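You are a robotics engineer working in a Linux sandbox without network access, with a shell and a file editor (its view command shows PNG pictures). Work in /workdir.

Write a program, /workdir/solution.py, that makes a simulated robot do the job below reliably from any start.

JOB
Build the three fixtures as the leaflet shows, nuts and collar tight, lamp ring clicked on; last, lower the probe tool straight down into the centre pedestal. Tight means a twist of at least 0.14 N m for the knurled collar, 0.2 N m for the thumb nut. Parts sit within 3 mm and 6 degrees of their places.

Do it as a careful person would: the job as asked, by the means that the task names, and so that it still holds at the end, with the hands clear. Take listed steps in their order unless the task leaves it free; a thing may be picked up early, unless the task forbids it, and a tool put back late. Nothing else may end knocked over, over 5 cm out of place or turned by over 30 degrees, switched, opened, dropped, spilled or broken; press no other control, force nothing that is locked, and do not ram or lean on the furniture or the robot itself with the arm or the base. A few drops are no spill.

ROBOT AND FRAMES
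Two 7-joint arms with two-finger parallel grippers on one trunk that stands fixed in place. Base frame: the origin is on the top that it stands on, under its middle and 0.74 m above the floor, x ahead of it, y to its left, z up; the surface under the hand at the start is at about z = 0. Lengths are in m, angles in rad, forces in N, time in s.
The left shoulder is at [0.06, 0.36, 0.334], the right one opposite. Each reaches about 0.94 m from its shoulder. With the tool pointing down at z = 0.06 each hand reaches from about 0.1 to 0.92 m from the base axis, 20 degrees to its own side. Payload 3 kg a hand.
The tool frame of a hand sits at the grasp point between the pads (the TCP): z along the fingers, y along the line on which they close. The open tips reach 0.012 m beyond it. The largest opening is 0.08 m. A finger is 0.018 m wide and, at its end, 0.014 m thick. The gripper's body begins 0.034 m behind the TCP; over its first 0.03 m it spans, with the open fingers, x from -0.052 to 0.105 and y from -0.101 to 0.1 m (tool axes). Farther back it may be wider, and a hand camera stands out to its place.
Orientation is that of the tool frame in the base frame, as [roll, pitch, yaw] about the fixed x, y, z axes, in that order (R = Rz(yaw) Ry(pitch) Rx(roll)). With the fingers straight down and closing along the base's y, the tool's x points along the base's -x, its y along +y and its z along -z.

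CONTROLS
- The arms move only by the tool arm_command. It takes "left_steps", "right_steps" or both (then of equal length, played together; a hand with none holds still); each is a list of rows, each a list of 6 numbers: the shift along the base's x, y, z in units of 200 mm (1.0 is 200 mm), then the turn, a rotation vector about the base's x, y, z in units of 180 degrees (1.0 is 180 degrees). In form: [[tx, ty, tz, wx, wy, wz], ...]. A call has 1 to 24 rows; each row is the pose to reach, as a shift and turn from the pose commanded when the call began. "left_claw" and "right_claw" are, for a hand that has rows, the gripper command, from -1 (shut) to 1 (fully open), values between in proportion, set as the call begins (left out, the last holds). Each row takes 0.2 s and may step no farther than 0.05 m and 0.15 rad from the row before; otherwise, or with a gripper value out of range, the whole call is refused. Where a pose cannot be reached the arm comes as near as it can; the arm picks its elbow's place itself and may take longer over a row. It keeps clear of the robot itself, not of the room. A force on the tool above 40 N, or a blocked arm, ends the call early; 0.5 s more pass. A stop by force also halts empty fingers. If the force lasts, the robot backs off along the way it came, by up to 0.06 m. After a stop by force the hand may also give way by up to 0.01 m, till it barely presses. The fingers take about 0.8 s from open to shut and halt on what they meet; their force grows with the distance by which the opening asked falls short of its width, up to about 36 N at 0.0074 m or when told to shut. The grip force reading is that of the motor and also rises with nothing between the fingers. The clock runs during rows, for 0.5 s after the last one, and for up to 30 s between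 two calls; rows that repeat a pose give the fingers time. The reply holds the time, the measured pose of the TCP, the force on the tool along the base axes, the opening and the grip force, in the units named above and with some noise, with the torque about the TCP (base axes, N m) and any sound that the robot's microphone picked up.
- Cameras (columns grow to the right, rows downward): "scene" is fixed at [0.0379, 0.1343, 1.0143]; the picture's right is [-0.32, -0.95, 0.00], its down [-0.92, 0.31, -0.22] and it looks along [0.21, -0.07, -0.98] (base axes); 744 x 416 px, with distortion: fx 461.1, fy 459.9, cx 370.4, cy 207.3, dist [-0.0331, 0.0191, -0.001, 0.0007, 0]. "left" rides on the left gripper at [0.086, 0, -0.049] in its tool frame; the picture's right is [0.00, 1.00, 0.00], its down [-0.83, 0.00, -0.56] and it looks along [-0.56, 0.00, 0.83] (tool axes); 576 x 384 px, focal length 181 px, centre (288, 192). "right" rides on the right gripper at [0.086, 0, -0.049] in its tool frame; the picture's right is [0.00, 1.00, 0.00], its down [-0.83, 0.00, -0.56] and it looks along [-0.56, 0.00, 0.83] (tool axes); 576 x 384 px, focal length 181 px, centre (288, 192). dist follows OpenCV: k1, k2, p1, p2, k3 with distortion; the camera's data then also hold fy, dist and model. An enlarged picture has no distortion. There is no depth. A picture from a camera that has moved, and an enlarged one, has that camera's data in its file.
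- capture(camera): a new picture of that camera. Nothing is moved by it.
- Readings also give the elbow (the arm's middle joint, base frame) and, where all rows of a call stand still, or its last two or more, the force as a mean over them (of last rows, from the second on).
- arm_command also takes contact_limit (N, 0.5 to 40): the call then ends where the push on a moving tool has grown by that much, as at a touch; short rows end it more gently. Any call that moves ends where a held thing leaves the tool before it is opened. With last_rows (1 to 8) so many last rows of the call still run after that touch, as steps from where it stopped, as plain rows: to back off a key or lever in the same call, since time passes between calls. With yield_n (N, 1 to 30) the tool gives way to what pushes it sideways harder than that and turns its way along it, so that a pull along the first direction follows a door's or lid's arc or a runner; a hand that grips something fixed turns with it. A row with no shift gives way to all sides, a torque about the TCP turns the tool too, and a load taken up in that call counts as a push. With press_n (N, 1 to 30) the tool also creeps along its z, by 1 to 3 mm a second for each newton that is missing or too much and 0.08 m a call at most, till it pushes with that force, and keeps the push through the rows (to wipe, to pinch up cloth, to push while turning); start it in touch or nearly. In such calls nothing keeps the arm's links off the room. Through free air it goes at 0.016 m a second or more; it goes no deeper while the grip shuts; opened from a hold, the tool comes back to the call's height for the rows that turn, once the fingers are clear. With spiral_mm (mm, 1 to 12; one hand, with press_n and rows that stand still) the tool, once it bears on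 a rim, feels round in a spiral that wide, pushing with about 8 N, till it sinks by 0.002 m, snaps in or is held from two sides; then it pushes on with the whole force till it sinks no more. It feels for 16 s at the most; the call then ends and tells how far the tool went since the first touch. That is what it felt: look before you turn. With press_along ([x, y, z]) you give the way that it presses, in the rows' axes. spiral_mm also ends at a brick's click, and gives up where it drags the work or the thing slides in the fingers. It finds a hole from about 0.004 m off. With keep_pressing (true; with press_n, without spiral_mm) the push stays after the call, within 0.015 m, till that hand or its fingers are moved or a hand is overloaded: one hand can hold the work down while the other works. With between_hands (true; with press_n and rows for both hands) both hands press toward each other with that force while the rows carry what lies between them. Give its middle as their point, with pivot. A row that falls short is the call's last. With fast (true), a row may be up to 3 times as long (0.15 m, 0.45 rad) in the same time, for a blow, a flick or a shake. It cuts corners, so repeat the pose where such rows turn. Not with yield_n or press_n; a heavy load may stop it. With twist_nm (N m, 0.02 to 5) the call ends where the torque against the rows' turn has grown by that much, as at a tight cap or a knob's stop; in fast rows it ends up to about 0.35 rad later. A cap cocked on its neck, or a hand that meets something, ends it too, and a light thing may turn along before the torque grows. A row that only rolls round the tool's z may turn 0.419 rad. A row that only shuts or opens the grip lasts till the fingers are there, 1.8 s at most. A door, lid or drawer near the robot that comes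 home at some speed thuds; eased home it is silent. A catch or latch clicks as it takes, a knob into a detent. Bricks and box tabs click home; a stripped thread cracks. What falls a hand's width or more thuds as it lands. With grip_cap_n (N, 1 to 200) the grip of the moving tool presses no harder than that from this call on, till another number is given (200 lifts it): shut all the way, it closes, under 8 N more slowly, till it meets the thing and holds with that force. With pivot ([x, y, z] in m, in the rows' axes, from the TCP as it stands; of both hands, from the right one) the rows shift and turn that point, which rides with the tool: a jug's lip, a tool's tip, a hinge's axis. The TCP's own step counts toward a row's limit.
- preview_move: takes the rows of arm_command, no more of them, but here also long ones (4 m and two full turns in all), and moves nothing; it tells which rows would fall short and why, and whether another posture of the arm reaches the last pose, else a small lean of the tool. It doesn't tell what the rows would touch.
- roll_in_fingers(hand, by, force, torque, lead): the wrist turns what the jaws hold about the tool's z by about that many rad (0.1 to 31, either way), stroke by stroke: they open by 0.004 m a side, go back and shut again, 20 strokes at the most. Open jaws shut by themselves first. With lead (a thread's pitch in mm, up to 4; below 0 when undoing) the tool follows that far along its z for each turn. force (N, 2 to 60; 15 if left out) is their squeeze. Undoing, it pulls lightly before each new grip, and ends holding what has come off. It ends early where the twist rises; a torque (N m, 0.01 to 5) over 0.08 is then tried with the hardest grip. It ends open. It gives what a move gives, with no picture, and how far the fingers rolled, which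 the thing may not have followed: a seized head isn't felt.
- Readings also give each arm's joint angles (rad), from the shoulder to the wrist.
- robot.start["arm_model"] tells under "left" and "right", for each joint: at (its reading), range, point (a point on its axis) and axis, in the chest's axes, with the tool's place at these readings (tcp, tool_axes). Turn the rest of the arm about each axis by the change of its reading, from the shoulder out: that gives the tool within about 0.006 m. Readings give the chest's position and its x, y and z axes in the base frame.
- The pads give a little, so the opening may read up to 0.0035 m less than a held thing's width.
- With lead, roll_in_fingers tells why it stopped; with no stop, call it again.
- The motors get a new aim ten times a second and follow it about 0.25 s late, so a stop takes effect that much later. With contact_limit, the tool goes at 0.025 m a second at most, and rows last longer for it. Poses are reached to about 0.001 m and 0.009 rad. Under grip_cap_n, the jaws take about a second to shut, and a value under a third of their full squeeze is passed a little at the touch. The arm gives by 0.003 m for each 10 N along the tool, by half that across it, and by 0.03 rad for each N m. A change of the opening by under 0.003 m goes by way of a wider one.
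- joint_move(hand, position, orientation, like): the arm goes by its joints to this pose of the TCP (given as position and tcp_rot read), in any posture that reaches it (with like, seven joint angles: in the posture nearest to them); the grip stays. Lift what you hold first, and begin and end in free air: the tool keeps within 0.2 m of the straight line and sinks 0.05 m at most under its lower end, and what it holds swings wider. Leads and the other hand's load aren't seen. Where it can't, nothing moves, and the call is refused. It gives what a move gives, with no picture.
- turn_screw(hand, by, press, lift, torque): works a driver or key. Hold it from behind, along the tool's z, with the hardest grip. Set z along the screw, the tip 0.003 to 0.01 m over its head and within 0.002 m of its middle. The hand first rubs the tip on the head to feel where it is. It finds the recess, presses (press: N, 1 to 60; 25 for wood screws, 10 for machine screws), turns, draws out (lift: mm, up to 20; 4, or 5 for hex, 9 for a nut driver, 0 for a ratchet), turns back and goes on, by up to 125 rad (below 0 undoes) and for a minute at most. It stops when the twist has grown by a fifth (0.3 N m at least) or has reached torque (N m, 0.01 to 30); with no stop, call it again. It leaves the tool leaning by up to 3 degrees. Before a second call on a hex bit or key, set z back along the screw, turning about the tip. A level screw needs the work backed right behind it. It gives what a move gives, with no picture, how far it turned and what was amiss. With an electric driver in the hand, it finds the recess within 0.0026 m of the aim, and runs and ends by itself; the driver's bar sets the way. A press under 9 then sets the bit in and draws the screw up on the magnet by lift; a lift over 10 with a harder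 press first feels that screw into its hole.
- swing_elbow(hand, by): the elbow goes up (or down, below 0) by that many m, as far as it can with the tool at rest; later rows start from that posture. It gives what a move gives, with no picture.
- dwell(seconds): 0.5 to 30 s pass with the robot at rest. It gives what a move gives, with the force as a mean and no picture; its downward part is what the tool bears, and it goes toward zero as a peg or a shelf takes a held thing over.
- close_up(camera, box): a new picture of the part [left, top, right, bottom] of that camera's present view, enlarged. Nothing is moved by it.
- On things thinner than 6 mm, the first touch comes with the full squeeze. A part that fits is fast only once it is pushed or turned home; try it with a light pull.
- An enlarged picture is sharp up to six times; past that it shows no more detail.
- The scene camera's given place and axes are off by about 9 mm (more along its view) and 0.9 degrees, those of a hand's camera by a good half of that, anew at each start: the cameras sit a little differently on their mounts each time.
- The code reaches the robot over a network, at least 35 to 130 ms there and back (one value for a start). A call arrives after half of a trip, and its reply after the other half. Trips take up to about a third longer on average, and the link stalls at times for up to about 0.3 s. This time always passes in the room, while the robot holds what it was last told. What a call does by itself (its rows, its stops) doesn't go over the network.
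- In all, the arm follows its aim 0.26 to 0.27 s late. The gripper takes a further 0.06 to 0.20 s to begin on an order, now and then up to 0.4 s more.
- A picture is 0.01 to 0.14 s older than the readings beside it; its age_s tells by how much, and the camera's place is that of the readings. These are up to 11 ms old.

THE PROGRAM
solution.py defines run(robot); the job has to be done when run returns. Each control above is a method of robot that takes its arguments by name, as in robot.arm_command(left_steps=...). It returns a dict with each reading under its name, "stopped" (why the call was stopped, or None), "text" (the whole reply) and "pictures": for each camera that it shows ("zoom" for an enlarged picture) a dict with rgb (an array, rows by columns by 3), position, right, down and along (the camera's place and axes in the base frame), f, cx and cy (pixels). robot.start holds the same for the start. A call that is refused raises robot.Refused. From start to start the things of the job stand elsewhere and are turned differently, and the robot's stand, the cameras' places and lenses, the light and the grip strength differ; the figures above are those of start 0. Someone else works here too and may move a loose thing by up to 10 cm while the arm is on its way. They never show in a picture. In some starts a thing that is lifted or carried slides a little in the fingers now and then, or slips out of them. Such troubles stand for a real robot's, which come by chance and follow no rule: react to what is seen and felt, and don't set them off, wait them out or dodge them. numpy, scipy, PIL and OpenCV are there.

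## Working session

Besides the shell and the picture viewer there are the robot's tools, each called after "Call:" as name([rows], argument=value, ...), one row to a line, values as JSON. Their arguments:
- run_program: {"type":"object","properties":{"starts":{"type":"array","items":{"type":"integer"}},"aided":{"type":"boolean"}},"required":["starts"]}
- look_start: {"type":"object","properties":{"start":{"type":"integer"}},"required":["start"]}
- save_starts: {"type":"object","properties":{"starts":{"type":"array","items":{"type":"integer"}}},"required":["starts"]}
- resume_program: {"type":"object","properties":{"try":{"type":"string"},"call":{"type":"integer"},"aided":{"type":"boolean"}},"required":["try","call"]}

Start 0 reads:
clock: 0.0
left_position: [0.5009, 0.3435, 0.3151]
left_tcp_rot: [3.142, 0.0, -3.141]
left_wrist_force: [0.9, 0.1, 0.3]
left_ft_torque: [0.0, 0.0, 0.01]
left_opening: 0.0802
left_gripper_force: 0.0
left_joint angles: [0.019, -0.3, 0.017, 2.442, 0.007, 1.0, 0.033]
left_elbow: [0.0449, 0.3576, 0.6626]
right_position: [0.6835, -0.0407, 0.2902]
right_tcp_rot: [3.142, 0.0, 3.142]
right_wrist_force: [0.4, -0.7, -0.3]
right_ft_torque: [-0.02, 0.02, -0.01]
right_opening: 0.08
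right_gripper_force: 0.0
right_joint angles: [0.428, 0.51, 0.059, 1.457, -0.031, 1.175, 0.49]
right_elbow: [0.2638, -0.2608, 0.57]
chest position: [-0.0001, -0.0, 0.3338]
chest axes: [[1.0, 0.0004, 0.0], [-0.0004, 1.0, 0.0], [0.0, 0.0, 1.0]]
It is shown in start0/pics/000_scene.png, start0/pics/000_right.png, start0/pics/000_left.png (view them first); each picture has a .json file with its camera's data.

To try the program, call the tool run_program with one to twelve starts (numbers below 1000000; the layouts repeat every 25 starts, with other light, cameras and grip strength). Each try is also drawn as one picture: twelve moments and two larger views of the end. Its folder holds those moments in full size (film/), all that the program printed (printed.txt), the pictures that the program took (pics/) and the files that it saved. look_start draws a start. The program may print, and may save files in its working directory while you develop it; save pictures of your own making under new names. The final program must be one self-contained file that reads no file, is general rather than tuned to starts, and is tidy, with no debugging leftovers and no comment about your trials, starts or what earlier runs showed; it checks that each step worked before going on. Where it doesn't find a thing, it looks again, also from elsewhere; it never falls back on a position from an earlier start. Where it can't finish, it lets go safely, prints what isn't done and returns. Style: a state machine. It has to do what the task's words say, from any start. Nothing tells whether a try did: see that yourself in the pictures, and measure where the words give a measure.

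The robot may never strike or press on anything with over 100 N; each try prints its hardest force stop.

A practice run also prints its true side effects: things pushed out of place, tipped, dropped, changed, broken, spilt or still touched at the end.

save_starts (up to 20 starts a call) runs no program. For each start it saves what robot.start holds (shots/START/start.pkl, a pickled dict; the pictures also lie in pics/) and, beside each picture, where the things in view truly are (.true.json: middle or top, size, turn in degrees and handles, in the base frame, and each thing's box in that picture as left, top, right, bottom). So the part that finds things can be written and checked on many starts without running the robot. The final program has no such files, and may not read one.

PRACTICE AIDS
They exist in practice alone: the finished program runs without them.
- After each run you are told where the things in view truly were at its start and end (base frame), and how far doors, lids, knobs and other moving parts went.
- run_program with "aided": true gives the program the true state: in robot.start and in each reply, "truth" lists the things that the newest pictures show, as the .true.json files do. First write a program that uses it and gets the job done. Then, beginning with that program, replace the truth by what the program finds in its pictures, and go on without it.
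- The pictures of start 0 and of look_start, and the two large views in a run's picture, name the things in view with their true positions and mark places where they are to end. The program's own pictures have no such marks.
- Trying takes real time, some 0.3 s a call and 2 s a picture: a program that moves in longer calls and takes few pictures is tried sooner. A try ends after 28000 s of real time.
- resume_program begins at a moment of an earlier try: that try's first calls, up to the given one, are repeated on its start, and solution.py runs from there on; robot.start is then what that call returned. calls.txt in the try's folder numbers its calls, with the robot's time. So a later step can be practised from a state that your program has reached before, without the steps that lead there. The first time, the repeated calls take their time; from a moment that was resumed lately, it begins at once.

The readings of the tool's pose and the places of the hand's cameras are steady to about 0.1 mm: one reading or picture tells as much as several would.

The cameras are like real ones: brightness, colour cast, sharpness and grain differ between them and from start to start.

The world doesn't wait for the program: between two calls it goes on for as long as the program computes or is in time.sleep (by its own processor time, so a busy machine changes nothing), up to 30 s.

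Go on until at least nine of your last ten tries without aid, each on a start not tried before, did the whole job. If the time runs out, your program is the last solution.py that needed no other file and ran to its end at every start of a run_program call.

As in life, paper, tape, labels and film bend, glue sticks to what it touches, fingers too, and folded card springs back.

```bash
cd /workdir; ls -laR . | head -50; cat start0/pics/*.json; nproc; free -g; python3 -c "import numpy, scipy, cv2, PIL; print(numpy.__version__, scipy.__version__, cv2.__version__, PIL.__version__)"
```

```text
.:
total 16
drwxr-xr-x  4 agent agent 4096 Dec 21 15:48 .
drwxr-xr-x 22 root  root  4096 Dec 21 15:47 ..
drwxr-xr-x  2 agent agent 4096 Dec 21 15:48 pics
drwxr-xr-x  3 agent agent 4096 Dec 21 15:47 start0

./pics:
total 8
drwxr-xr-x 2 agent agent 4096 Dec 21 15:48 .
drwxr-xr-x 4 agent agent 4096 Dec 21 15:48 ..

./start0:
total 12
drwxr-xr-x 3 agent agent 4096 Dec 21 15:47 .
drwxr-xr-x 4 agent agent 4096 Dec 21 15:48 ..
drwxr-xr-x 2 agent agent 4096 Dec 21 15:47 pics

./start0/pics:
total 912
drwxr-xr-x 2 agent agent   4096 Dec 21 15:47 .
drwxr-xr-x 3 agent agent   4096 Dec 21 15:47 ..
-rw-r--r-- 1 agent agent    195 Jan  1  1970 000_left.json
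-rw-r--r-- 1 agent agent 266854 Jan  1  1970 000_left.png
-rw-r--r-- 1 agent agent    195 Jan  1  1970 000_right.json
-rw-r--r-- 1 agent agent 235242 Jan  1  1970 000_right.png
-rw-r--r-- 1 agent agent    277 Jan  1  1970 000_scene.json
-rw-r--r-- 1 agent agent 404462 Jan  1  1970 000_scene.png
{"position": [0.4153, 0.3434, 0.3643], "right": [-0.0004, 1.0, 0.0003], "down": [0.8273, 0.0001, 0.5617], "along": [0.5617, 0.0004, -0.8273], "f": 181.1, "cx": 288.0, "cy": 192.0, "age_s": 0.044}{"position": [0.5992, -0.0409, 0.339], "right": [-0.0005, 1.0, 0.0004], "down": [0.8273, 0.0002, 0.5617], "along": [0.5617, 0.0006, -0.8273], "f": 181.1, "cx": 288.0, "cy": 192.0, "age_s": 0.054}{"position": [0.0379, 0.1343, 1.0143], "right": [-0.3201, -0.9474, 0.0], "down": [-0.9242, 0.3123, -0.2196], "along": [0.2081, -0.0703, -0.9756], "f": 461.1, "cx": 370.4, "cy": 207.3, "fy": 459.9, "dist": [-0.0331, 0.0191, -0.001, 0.0007, 0], "model": "radial", "age_s": 0.097}2
               total        used        free      shared  buff/cache   available
Mem:               3           0           3           0           0           3
Swap:              0           0           0
2.3.5 1.16.1 4.12.0 12.3.0
```

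View /workdir/start0/pics/000_scene.png

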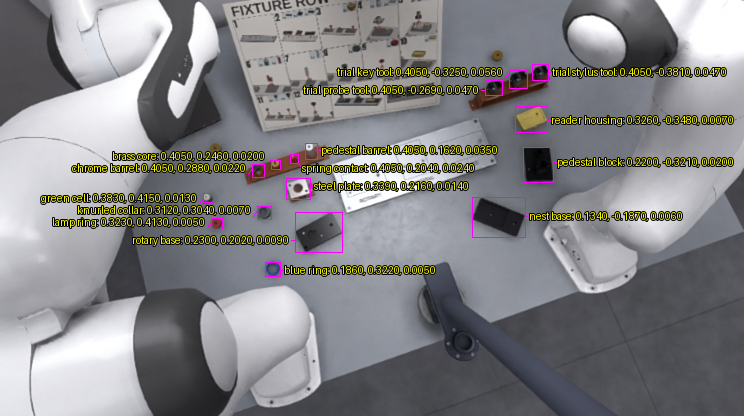

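View /workdir/start0/pics/000_right.png

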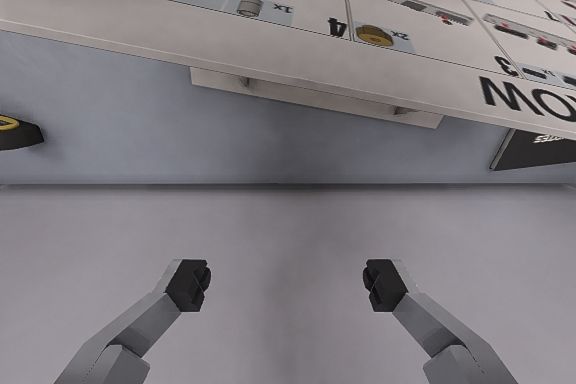

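View /workdir/start0/pics/000_left.png

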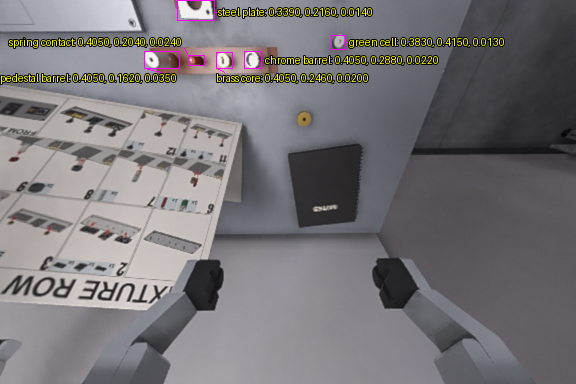

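Call:
save_starts(starts=[0,1,2,3,4,5,6,7,8,9,10,11])

```text
shots/0: start.pkl, pics/000_scene.true.json, pics/000_right.true.json, pics/000_left.true.json
shots/1: start.pkl, pics/000_scene.true.json, pics/000_right.true.json, pics/000_left.true.json
shots/2: start.pkl, pics/000_scene.true.json, pics/000_right.true.json, pics/000_left.true.json
shots/3: start.pkl, pics/000_scene.true.json, pics/000_right.true.json, pics/000_left.true.json
shots/4: start.pkl, pics/000_scene.true.json, pics/000_right.true.json, pics/000_left.true.json
shots/5: start.pkl, pics/000_scene.true.json, pics/000_right.true.json, pics/000_left.true.json
shots/6: start.pkl, pics/000_scene.true.json, pics/000_right.true.json, pics/000_left.true.json
shots/7: start.pkl, pics/000_scene.true.json, pics/000_right.true.json, pics/000_left.true.json
shots/8: start.pkl, pics/000_scene.true.json, pics/000_right.true.json, pics/000_left.true.json
shots/9: start.pkl, pics/000_scene.true.json, pics/000_right.true.json, pics/000_left.true.json
shots/10: start.pkl, pics/000_scene.true.json, pics/000_right.true.json, pics/000_left.true.json
shots/11: start.pkl, pics/000_scene.true.json, pics/000_right.true.json, pics/000_left.true.json
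```

```bash
cd /workdir; cat > solution.py <<'EOF'
import numpy as np
from PIL import Image
def run(robot):
    print(robot.start.keys())
    print(robot.start.get('text'))
    print(robot.start['arm_model'])
    print(robot.start.get('truth'))
    print([m for m in dir(robot)])
    for box in ([220,0,450,135],[225,0,340,70],[330,0,445,70],[240,60,355,135],[335,50,450,125],[330,110,490,220],[190,135,350,285],[460,40,580,130],[460,100,580,240]):
        r=robot.close_up(camera='scene',box=box)
        print(r['text'])
        print({k:(v if k!='rgb' else v.shape) for k,v in r['pictures']['zoom'].items()})
EOF
```

```text
(no output)
```

Call:
run_program(starts=[0], aided=true)

```text
start 0: the program ran to its end; ended at 1 s after 9 calls; force stops 0; side effects: none; picture: runs/002_start0/film.png
truly, at the start (base frame, m): rotary base middle [0.23, 0.202, 0.009], turned -80.0 degrees; steel plate middle [0.339, 0.216, 0.014], turned -91.0 degrees; chrome barrel middle [0.405, 0.288, 0.022], turned -90.0 degrees; blue ring middle [0.186, 0.322, 0.005], turned -59.0 degrees; brass core middle [0.405, 0.246, 0.02], turned -90.0 degrees; trial key tool middle [0.405, -0.325, 0.056], turned -90.0 degrees; pedestal block middle [0.22, -0.321, 0.02], turned -108.0 degrees; green cell middle [0.383, 0.415, 0.013], turned -109.0 degrees; spring contact middle [0.405, 0.204, 0.024], turned -90.0 degrees; pedestal barrel middle [0.405, 0.162, 0.035], turned -90.0 degrees; trial probe tool middle [0.405, -0.269, 0.047], turned -90.0 degrees; nest base middle [0.134, -0.187, 0.006], turned -132.0 degrees; reader housing middle [0.326, -0.348, 0.007], turned -85.0 degrees; trial stylus tool middle [0.405, -0.381, 0.047], turned -90.0 degrees; knurled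 collar middle [0.312, 0.304, 0.007], turned -84.0 degrees; lamp ring middle [0.323, 0.413, 0.005], turned -75.0 degrees
truly, at the end (base frame, m): rotary base middle [0.23, 0.202, 0.009], turned -80.0 degrees; steel plate middle [0.339, 0.216, 0.014], turned -91.0 degrees; chrome barrel middle [0.405, 0.288, 0.022], turned -90.0 degrees; blue ring middle [0.186, 0.322, 0.005], turned -59.0 degrees; brass core middle [0.405, 0.246, 0.02], turned -90.0 degrees; trial key tool middle [0.405, -0.325, 0.056], turned -90.0 degrees; pedestal block middle [0.22, -0.321, 0.02], turned -108.0 degrees; green cell middle [0.383, 0.415, 0.013], turned -109.0 degrees; spring contact middle [0.405, 0.204, 0.024], turned -90.0 degrees; pedestal barrel middle [0.405, 0.162, 0.035], turned -90.0 degrees; trial probe tool middle [0.405, -0.269, 0.047], turned -90.0 degrees; nest base middle [0.134, -0.187, 0.006], turned -132.0 degrees; reader housing middle [0.326, -0.348, 0.007], turned -85.0 degrees; trial stylus tool middle [0.405, -0.381, 0.047], turned -90.0 degrees; knurled collar middle [0.312, 0.304, 0.007], turned -84.0 degrees; lamp ring middle [0.323, 0.413, 0.005], turned -75.0 degrees
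': 1404.9, 'cx': 481.2, 'cy': 637.8, 'age_s': 0.121, 'rgb': (417, 744, 3)}
5.84 times; it has an f, cx and cy of its own
{'position': array([0.0379, 0.1343, 1.0143]), 'right': array([-0.3201, -0.9474,  0.    ]), 'down': array([-0.9242,  0.3123, -0.2196]), 'along': array([ 0.2081, -0.0703, -0.9756]), 'f': 2692.5, 'cx': 889.3, 'cy': 1222.6, 'age_s': 0.108, 'rgb': (417, 744, 3)}
5.87 times; it has an f, cx and cy of its own
{'position': array([0.0379, 0.1343, 1.0143]), 'right': array([-0.3201, -0.9474,  0.    ]), 'down': array([-0.9242,  0.3123, -0.2196]), 'along': array([ 0.2081, -0.0703, -0.9756]), 'f': 2708.1, 'cx': 271.3, 'cy': 1226.8, 'age_s': 0.095, 'rgb': (417, 744, 3)}
5.50 times; it has an f, cx and cy of its own
{'position': array([0.0379, 0.1343, 1.0143]), 'right': array([-0.3201, -0.9474,  0.    ]), 'down': array([-0.9242,  0.3123, -0.2196]), 'along': array([ 0.2081, -0.0703, -0.9756]), 'f': 2533.9, 'cx': 774.4, 'cy': 815.5, 'age_s': 0.082, 'rgb': (417, 744, 3)}
5.51 times; it has an f, cx and cy of its own
{'position': array([0.0379, 0.1343, 1.0143]), 'right': array([-0.3201, -0.9474,  0.    ]), 'down': array([-0.9242,  0.3123, -0.2196]), 'along': array([ 0.2081, -0.0703, -0.9756]), 'f': 2542.3, 'cx': 249.9, 'cy': 872.0, 'age_s': 0.07, 'rgb': (417, 744, 3)}
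3.77 times; it has an f, cx and cy of its own
{'position': array([0.0379, 0.1343, 1.0143]), 'right': array([-0.3201, -0.9474,  0.    ]), 'down': array([-0.9242,  0.3123, -0.2196]), 'along': array([ 0.2081, -0.0703, -0.9756]), 'f': 1737.9, 'cx': 222.2, 'cy': 368.5, 'age_s': 0.123, 'rgb': (417, 744, 3)}
2.76 times; it has an f, cx and cy of its own
{'position': array([0.0379, 0.1343, 1.0143]), 'right': array([-0.3201, -0.9474,  0.    ]), 'down': array([-0.9242,  0.3123, -0.2196]), 'along': array([ 0.2081, -0.0703, -0.9756]), 'f': 1270.4, 'cx': 650.2, 'cy': 200.5, 'age_s': 0.11, 'rgb': (417, 744, 3)}
4.56 times; it has an f, cx and cy of its own
{'position': array([0.0379, 0.1343, 1.0143]), 'right': array([-0.3201, -0.9474,  0.    ]), 'down': array([-0.9242,  0.3123, -0.2196]), 'along': array([ 0.2081, -0.0703, -0.9756]), 'f': 2104.7, 'cx': -314.6, 'cy': 771.0, 'age_s': 0.098, 'rgb': (417, 744, 3)}
2.95 times; it has an f, cx and cy of its own
{'position': array([0.0379, 0.1343, 1.0143]), 'right': array([-0.3201, -0.9474,  0.    ]), 'down': array([-0.9242,  0.3123, -0.2196]), 'along': array([ 0.2081, -0.0703, -0.9756]), 'f': 1361.2, 'cx': -71.8, 'cy': 319.1, 'age_s': 0.085, 'rgb': (417, 744, 3)}
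```

```bash
cd /workdir; ls -R runs/002_start0; cat runs/002_start0/printed.txt | head -c 9000; echo; cat shots/0/pics/000_scene.true.json
```

```text
runs/002_start0:
calls.txt
film
film.png
pics
printed.txt
solution.py

runs/002_start0/film:
00_0s.png
01_0s.png
02_0s.png
03_0s.png
04_0s.png
05_0s.png
06_1s.png
07_1s.png
08_1s.png
09_1s.png
10_1s.png
11_1s.png

runs/002_start0/pics:
000_left.json
000_left.png
000_right.json
000_right.png
000_scene.json
000_scene.png
001_zoom.json
001_zoom.png
002_zoom.json
002_zoom.png
003_zoom.json
003_zoom.png
004_zoom.json
004_zoom.png
005_zoom.json
005_zoom.png
006_zoom.json
006_zoom.png
007_zoom.json
007_zoom.png
008_zoom.json
008_zoom.png
009_zoom.json
009_zoom.png
dict_keys(['stopped', 'text', 'clock', 'left_position', 'left_tcp_rot', 'left_wrist_force', 'left_ft_torque', 'left_opening', 'left_gripper_force', 'left_joint angles', 'left_elbow', 'right_position', 'right_tcp_rot', 'right_wrist_force', 'right_ft_torque', 'right_opening', 'right_gripper_force', 'right_joint angles', 'right_elbow', 'chest position', 'chest axes', 'truth', 'pictures', 'arm_model'])
clock: 0.0
left_position: [0.5009, 0.3435, 0.3151]
left_tcp_rot: [3.142, 0.0, -3.141]
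left_wrist_force: [0.9, 0.1, 0.3]
left_ft_torque: [0.0, 0.0, 0.01]
left_opening: 0.0802
left_gripper_force: 0.0
left_joint angles: [0.019, -0.3, 0.017, 2.442, 0.007, 1.0, 0.033]
left_elbow: [0.0449, 0.3576, 0.6626]
right_position: [0.6835, -0.0407, 0.2902]
right_tcp_rot: [3.142, 0.0, 3.142]
right_wrist_force: [0.4, -0.7, -0.3]
right_ft_torque: [-0.02, 0.02, -0.01]
right_opening: 0.08
right_gripper_force: 0.0
right_joint angles: [0.428, 0.51, 0.059, 1.457, -0.031, 1.175, 0.49]
right_elbow: [0.2638, -0.2608, 0.57]
chest position: [-0.0001, -0.0, 0.3338]
chest axes: [[1.0, 0.0004, 0.0], [-0.0004, 1.0, 0.0], [0.0, 0.0, 1.0]]
{'left': {'at': [0.01955, -0.29967, 0.01763, 2.44154, 0.00611, 0.99972, 0.03351], 'range': [[-2.86234, 2.86234], [-1.72788, 1.72788], [-2.86234, 2.86234], [0.10472, 3.03687], [-2.86234, 2.86234], [-0.57596, 3.12414], [-3.64774, 2.07694]], 'point': [[0.06, 0.36, 0.0], [0.06, 0.36, 0.0], [-0.0333, 0.3618, 0.302], [0.0455, 0.3588, 0.3263], [0.4129, 0.3462, 0.1881], [0.4129, 0.3462, 0.1881], [0.5009, 0.3432, 0.0811]], 'axis': [[0.0, 0.0, -1.0], [0.0196, 0.9998, 0.0], [0.2951, -0.0058, -0.9554], [0.0364, 0.9993, 0.0052], [-0.8409, 0.0278, 0.5405], [0.0331, 0.9995, 0.0], [0.0, 0.0, 1.0]], 'slides': [False, False, False, False, False, False, False], 'tcp': [0.5009, 0.3432, -0.0189], 'tool_axes': [[-1.0, -0.0005, 0.0], [-0.0005, 1.0, 0.0], [0.0, 0.0, -1.0]]}, 'right': {'at': [0.42691, 0.51033, 0.05882, 1.45822, -0.03107, 1.17373, 0.48991], 'range': [[-2.86234, 2.86234], [-1.72788, 1.72788], [-2.86234, 2.86234], [0.10472, 3.03687], [-2.86234, 2.86234], [-0.57596, 3.12414], [-3.64774, 2.07694]], 'point': [[0.06, -0.36, 0.0], [0.06, -0.36, 0.0], [0.2005, -0.2961, 0.2758], [0.2639, -0.2619, 0.2356], [0.6057, -0.0824, 0.1632], [0.6057, -0.0824, 0.1632], [0.6833, -0.041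, 0.0563]], 'axis': [[0.0, 0.0, 1.0], [-0.4141, 0.9102, 0.0], [0.4446, 0.2023, 0.8726], [-0.46, 0.8874, 0.0287], [0.8137, 0.4343, -0.3864], [-0.4709, 0.8822, 0.0], [0.0002, 0.0001, -1.0]], 'slides': [False, False, False, False, False, False, False], 'tcp': [0.6833, -0.0409, -0.0437], 'tool_axes': [[-1.0, -0.0004, -0.0002], [-0.0004, 1.0, 0.0001], [0.0002, 0.0001, -1.0]]}}
[{'name': 'rotary base', 'centre': [0.23, 0.202, 0.009], 'size': [0.092, 0.052, 0.017], 'yaw': -80.0, 'tilt': 0, 'foot_top_z': [0.0, 0.017]}, {'name': 'steel plate', 'centre': [0.339, 0.216, 0.014], 'size': [0.044, 0.038, 0.005], 'yaw': -91.0, 'tilt': 0, 'foot_top_z': [0.011, 0.016]}, {'name': 'chrome barrel', 'centre': [0.405, 0.288, 0.022], 'size': [0.02, 0.02, 0.036], 'yaw': -90.0, 'tilt': 0, 'foot_top_z': [0.004, 0.04]}, {'name': 'blue ring', 'centre': [0.186, 0.322, 0.005], 'size': [0.03, 0.03, 0.009], 'yaw': -59.0, 'tilt': 0, 'foot_top_z': [0.0, 0.009]}, {'name': 'brass core', 'centre': [0.405, 0.246, 0.02], 'size': [0.018, 0.018, 0.031], 'yaw': -90.0, 'tilt': 0, 'foot_top_z': [0.004, 0.035]}, {'name': 'trial key tool', 'centre': [0.405, -0.325, 0.056], 'size': [0.043, 0.021, 0.062], 'yaw': -90.0, 'tilt': 0, 'foot_top_z': [0.026, 0.087]}, {'name': 'pedestal block', 'centre': [0.22, -0.321, 0.02], 'size': [0.061, 0.08, 0.04], 'yaw': -108.0, 'tilt': 0, 'foot_top_z': [0.0, 0.04]}, {'name': 'green cell', 'centre': [0.383, 0.415, 0.013], 'size': [0.014, 0.014, 0.025], 'yaw': -109.0, 'tilt': 0, 'foot_top_z': [0.0, 0.025]}, {'name': 'spring contact', 'centre': [0.405, 0.204, 0.024], 'size': [0.011, 0.011, 0.04], 'yaw': -90.0, 'tilt': 0, 'foot_top_z': [0.004, 0.044]}, {'name': 'pedestal barrel', 'centre': [0.405, 0.162, 0.035], 'size': [0.017, 0.017, 0.062], 'yaw': -90.0, 'tilt': 0, 'foot_top_z': [0.004,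 0.066]}, {'name': 'trial probe tool', 'centre': [0.405, -0.269, 0.047], 'size': [0.041, 0.02, 0.064], 'yaw': -90.0, 'tilt': 0, 'foot_top_z': [0.015, 0.079]}, {'name': 'nest base', 'centre': [0.134, -0.187, 0.006], 'size': [0.104, 0.052, 0.012], 'yaw': -132.0, 'tilt': 0, 'foot_top_z': [0.0, 0.013]}, {'name': 'reader housing', 'centre': [0.326, -0.348, 0.007], 'size': [0.062, 0.04, 0.015], 'yaw': -85.0, 'tilt': 0, 'foot_top_z': [0.0, 0.015]}, {'name': 'trial stylus tool', 'centre': [0.405, -0.381, 0.047], 'size': [0.039, 0.021, 0.069], 'yaw': -90.0, 'tilt': 0, 'foot_top_z': [0.012, 0.081]}, {'name': 'knurled collar', 'centre': [0.312, 0.304, 0.007], 'size': [0.028, 0.028, 0.013], 'yaw': -84.0, 'tilt': 0, 'foot_top_z': [0.0, 0.013]}, {'name': 'lamp ring', 'centre': [0.323, 0.413, 0.005], 'size': [0.023, 0.023, 0.01], 'yaw': -75.0, 'tilt': 0, 'foot_top_z': [0.0, 0.01]}]
['Refused', '__class__', '__delattr__', '__dict__', '__dir__', '__doc__', '__eq__', '__firstlineno__', '__format__', '__ge__', '__getattr__', '__getattribute__', '__getstate__', '__gt__', '__hash__', '__init__', '__init_subclass__', '__le__', '__lt__', '__module__', '__ne__', '__new__', '__reduce__', '__reduce_ex__', '__repr__', '__setattr__', '__sizeof__', '__static_attributes__', '__str__', '__subclasshook__', '__weakref__', '_answer', '_n', 'start']
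3.05 times; it has an f, cx and cy of its own
{'position': array([0.0379, 0.1343, 1.0143]), 'right': array([-0.3201, -0.9474,  0.    ]), 'down': array([-0.9242,  0.3123, -0.2196]), 'along': array([ 0.2081, -0.0703, -0.9756]), 'f': 1404.9, 'cx': 481.2, 'cy': 637.8, 'age_s': 0.121, 'rgb': (417, 744, 3)}
5.84 times; it has an f, cx and cy of its own
{'position': array([0.0379, 0.1343, 1.0143]), 'right': array([-0.3201, -0.9474,  0.    ]), 'down': array([-0.9242,  0.3123, -0.2196]), 'along': array([ 0.2081, -0.0703, -0.9756]), 'f': 2692.5, 'cx': 889.3, 'cy': 1222.6, 'age_s': 0.108, 'rgb': (417, 744, 3)}
5.87 times; it has an f, cx and cy of its own
{'position': array([0.0379, 0.1343, 1.0143]), 'right': array([-0.3201, -0.9474,  0.    ]), 'down': array([-0.9242,  0.3123, -0.2196]), 'along': array([ 0.2081, -0.0703, -0.9756]), 'f': 2708.1, 'cx': 271.3, 'cy': 1226.8, 'age_s': 0.095, 'rgb': (417, 744, 3)}
5.50 times; it has an f, cx and cy of its own
{'position': array([0.0379, 0.1343, 1.0143]), 'right': array([-0.3201, -0.9474,  0.    ]), 'down': array([-0.9242,  0.3123, -0.2196]), 'along': array([ 0.2081, -0.0703, -0.9756]), 'f': 2533.9, 'cx': 774.4, 'cy': 815.5, 'age_s': 0.082, 'rgb': (417, 744, 3)}
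5.51 times; it has an f, cx and cy of its own
{'position': array([0.0379, 0.1343, 1.0143]), 'right': array([-0.3201, -0.9474,  0.    ]), 'down': array([-0.9242,  0.3123, -0.2196]), 'along': array([ 0.2081, -0.0703, -0.9756]), 'f': 2542.3, 'cx': 249.9, 'cy': 872.0, 'age_s': 0.07, 'rgb': (417, 744, 3)}
3.77 times; it has an f, cx and cy of its own
{'position': array([0.0379, 0.1343, 1.0143]), 'right': array([-0.3201, -0.9474,  0.    ]), 'down': array([-0.9242,  0.3123, -0.2196]), 'along': array([ 0.2081, -0.0703, -0.9756]), 'f': 1737.9, 'cx': 222.2, 'cy': 368.5, 'age_s': 0.123, 'rgb': (417, 744, 3)}
2.76 times; it has an f, cx and cy of its own
{'position': array([0.0379, 0.1343, 1.0143]), 'right': array([-0.3201, -0.9474,  0.    ]), 'down': array([-0.9242,  0.3123, -0.2196]), 'along': array([ 0.2081, -0.0703, -0.9756]), 'f': 1270.4, 'cx': 650.2, 'cy': 200.5, 'age_s': 0.11, 'rgb': (417, 744, 3)}
4.56 times; it has an f, cx and cy of its own
{'position': array([0.0379, 0.1343, 1.0143]), 'right': array([-0.3201, -0.9474,  0.    ]), 'down': array([-0.9242,  0.3123, -0.2196]), 'along': array([ 0.2081, -0.0703, -0.9756]), 'f': 2104.7, 'cx': -314.6, 'cy': 771.0, 'age_s': 0.098, 'rgb': (417, 744, 3)}
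2.95 times; it has an f, cx and cy of its own
{'position': array([0.0379, 0.1343, 1.0143]), 'right': array([-0.3201, -0.9474,  0.    ]), 'down': array([-0.9242,  0.3123, -0.2196]), 'along': array([ 0.2081, -0.0703, -0.9756]), 'f': 1361.2, 'cx': -71.8, 'cy': 319.1, 'age_s': 0.085, 'rgb': (417, 744, 3)}

{"time_s": 0.0, "things": [{"name": "rotary base", "centre": [0.23, 0.202, 0.009], "size": [0.092, 0.052, 0.017], "yaw": -80.0, "tilt": 0, "foot_top_z": [0.0, 0.017], "box": [295, 212, 342, 252]}, {"name": "steel plate", "centre": [0.339, 0.216, 0.014], "size": [0.044, 0.038, 0.005], "yaw": -91.0, "tilt": 0, "foot_top_z": [0.011, 0.016], "box": [286, 178, 310, 199]}, {"name": "chrome barrel", "centre": [0.405, 0.288, 0.022], "size": [0.02, 0.02, 0.036], "yaw": -90.0, "tilt": 0, "foot_top_z": [0.004, 0.04], "box": [252, 164, 264, 177]}, {"name": "blue ring", "centre": [0.186, 0.322, 0.005], "size": [0.03, 0.03, 0.009], "yaw": -59.0, "tilt": 0, "foot_top_z": [0.0, 0.009], "box": [265, 262, 280, 276]}, {"name": "brass core", "centre": [0.405, 0.246, 0.02], "size": [0.018, 0.018, 0.031], "yaw": -90.0, "tilt": 0, "foot_top_z": [0.004, 0.035], "box": [271, 160, 280, 169]}, {"name": "trial key tool", "centre": [0.405, -0.325, 0.056], "size": [0.043, 0.021, 0.062], "yaw": -90.0, "tilt": 0, "foot_top_z": [0.026, 0.087], "box": [509, 70, 527, 88]}, {"name": "pedestal block", "centre": [0.22, -0.321, 0.02], "size": [0.061, 0.08, 0.04], "yaw": -108.0, "tilt": 0, "foot_top_z": [0.0, 0.04], "box": [523, 147, 553, 182]}, {"name": "green cell", "centre": [0.383, 0.415, 0.013], "size": [0.014, 0.014, 0.025], "yaw": -109.0, "tilt": 0, "foot_top_z": [0.0, 0.025], "box": [203, 193, 213, 202]}, {"name": "spring contact", "centre": [0.405, 0.204, 0.024], "size": [0.011, 0.011, 0.04], "yaw": -90.0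, "tilt": 0, "foot_top_z": [0.004, 0.044], "box": [290, 154, 298, 163]}, {"name": "pedestal barrel", "centre": [0.405, 0.162, 0.035], "size": [0.017, 0.017, 0.062], "yaw": -90.0, "tilt": 0, "foot_top_z": [0.004, 0.066], "box": [305, 143, 317, 159]}, {"name": "trial probe tool", "centre": [0.405, -0.269, 0.047], "size": [0.041, 0.02, 0.064], "yaw": -90.0, "tilt": 0, "foot_top_z": [0.015, 0.079], "box": [485, 80, 502, 95]}, {"name": "nest base", "centre": [0.134, -0.187, 0.006], "size": [0.104, 0.052, 0.012], "yaw": -132.0, "tilt": 0, "foot_top_z": [0.0, 0.013], "box": [472, 197, 525, 237]}, {"name": "reader housing", "centre": [0.326, -0.348, 0.007], "size": [0.062, 0.04, 0.015], "yaw": -85.0, "tilt": 0, "foot_top_z": [0.0, 0.015], "box": [515, 106, 547, 132]}, {"name": "trial stylus tool", "centre": [0.405, -0.381, 0.047], "size": [0.039, 0.021, 0.069], "yaw": -90.0, "tilt": 0, "foot_top_z": [0.012, 0.081], "box": [532, 64, 548, 80]}, {"name": "knurled collar", "centre": [0.312, 0.304, 0.007], "size": [0.028, 0.028, 0.013], "yaw": -84.0, "tilt": 0, "foot_top_z": [0.0, 0.013], "box": [257, 206, 271, 219]}, {"name": "lamp ring", "centre": [0.323, 0.413, 0.005], "size": [0.023, 0.023, 0.01], "yaw": -75.0, "tilt": 0, "foot_top_z": [0.0, 0.01], "box": [211, 218, 222, 229]}]}
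```

View /workdir/runs/002_start0/film.png

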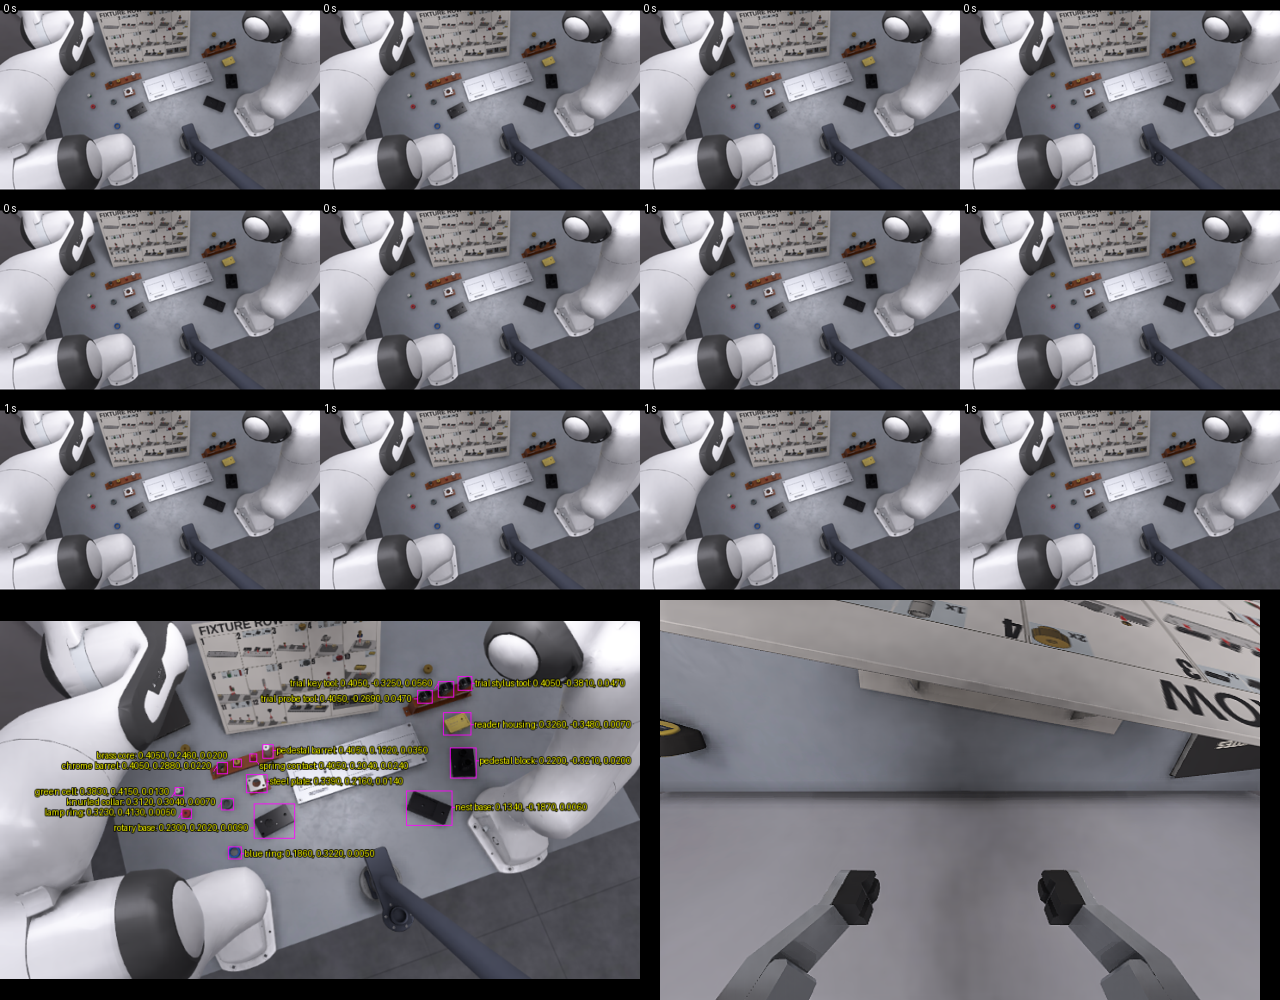

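```bash
cd /workdir; mkdir -p v; cat > mont.py <<'EOF'
import sys
from PIL import Image, ImageDraw
def mont(files,out,cols=2,scale=1.0,labels=True):
    ims=[Image.open(f).convert('RGB') if isinstance(f,str) else f for f in files]
    ims=[i.resize((int(i.width*scale),int(i.height*scale)),Image.LANCZOS) for i in ims]
    w=max(i.width for i in ims);h=max(i.height for i in ims)
    rows=(len(ims)+cols-1)//cols
    M=Image.new('RGB',(w*cols,h*rows))
    for k,i in enumerate(ims):
        M.paste(i,((k%cols)*w,(k//cols)*h))
        if labels and isinstance(files[k],str): ImageDraw.Draw(M).text(((k%cols)*w+3,(k//cols)*h+3),files[k].split('/')[-1] if 'shots' not in files[k] else files[k],fill=(255,255,0))
    M.save(out)
if __name__=='__main__':
    mont(sys.argv[4:],sys.argv[1],int(sys.argv[2]),float(sys.argv[3]))
EOF
python3 mont.py v/a.png 2 1.2 runs/002_start0/pics/00[2345]_zoom.png; python3 mont.py v/b.png 2 1.2 runs/002_start0/pics/00[6789]_zoom.png; python3 mont.py v/c.png 3 0.9 shots/{0,1,2,3,4,5,6,7,8,9,10,11}/pics/000_scene.png
```

```text
(no output)
```

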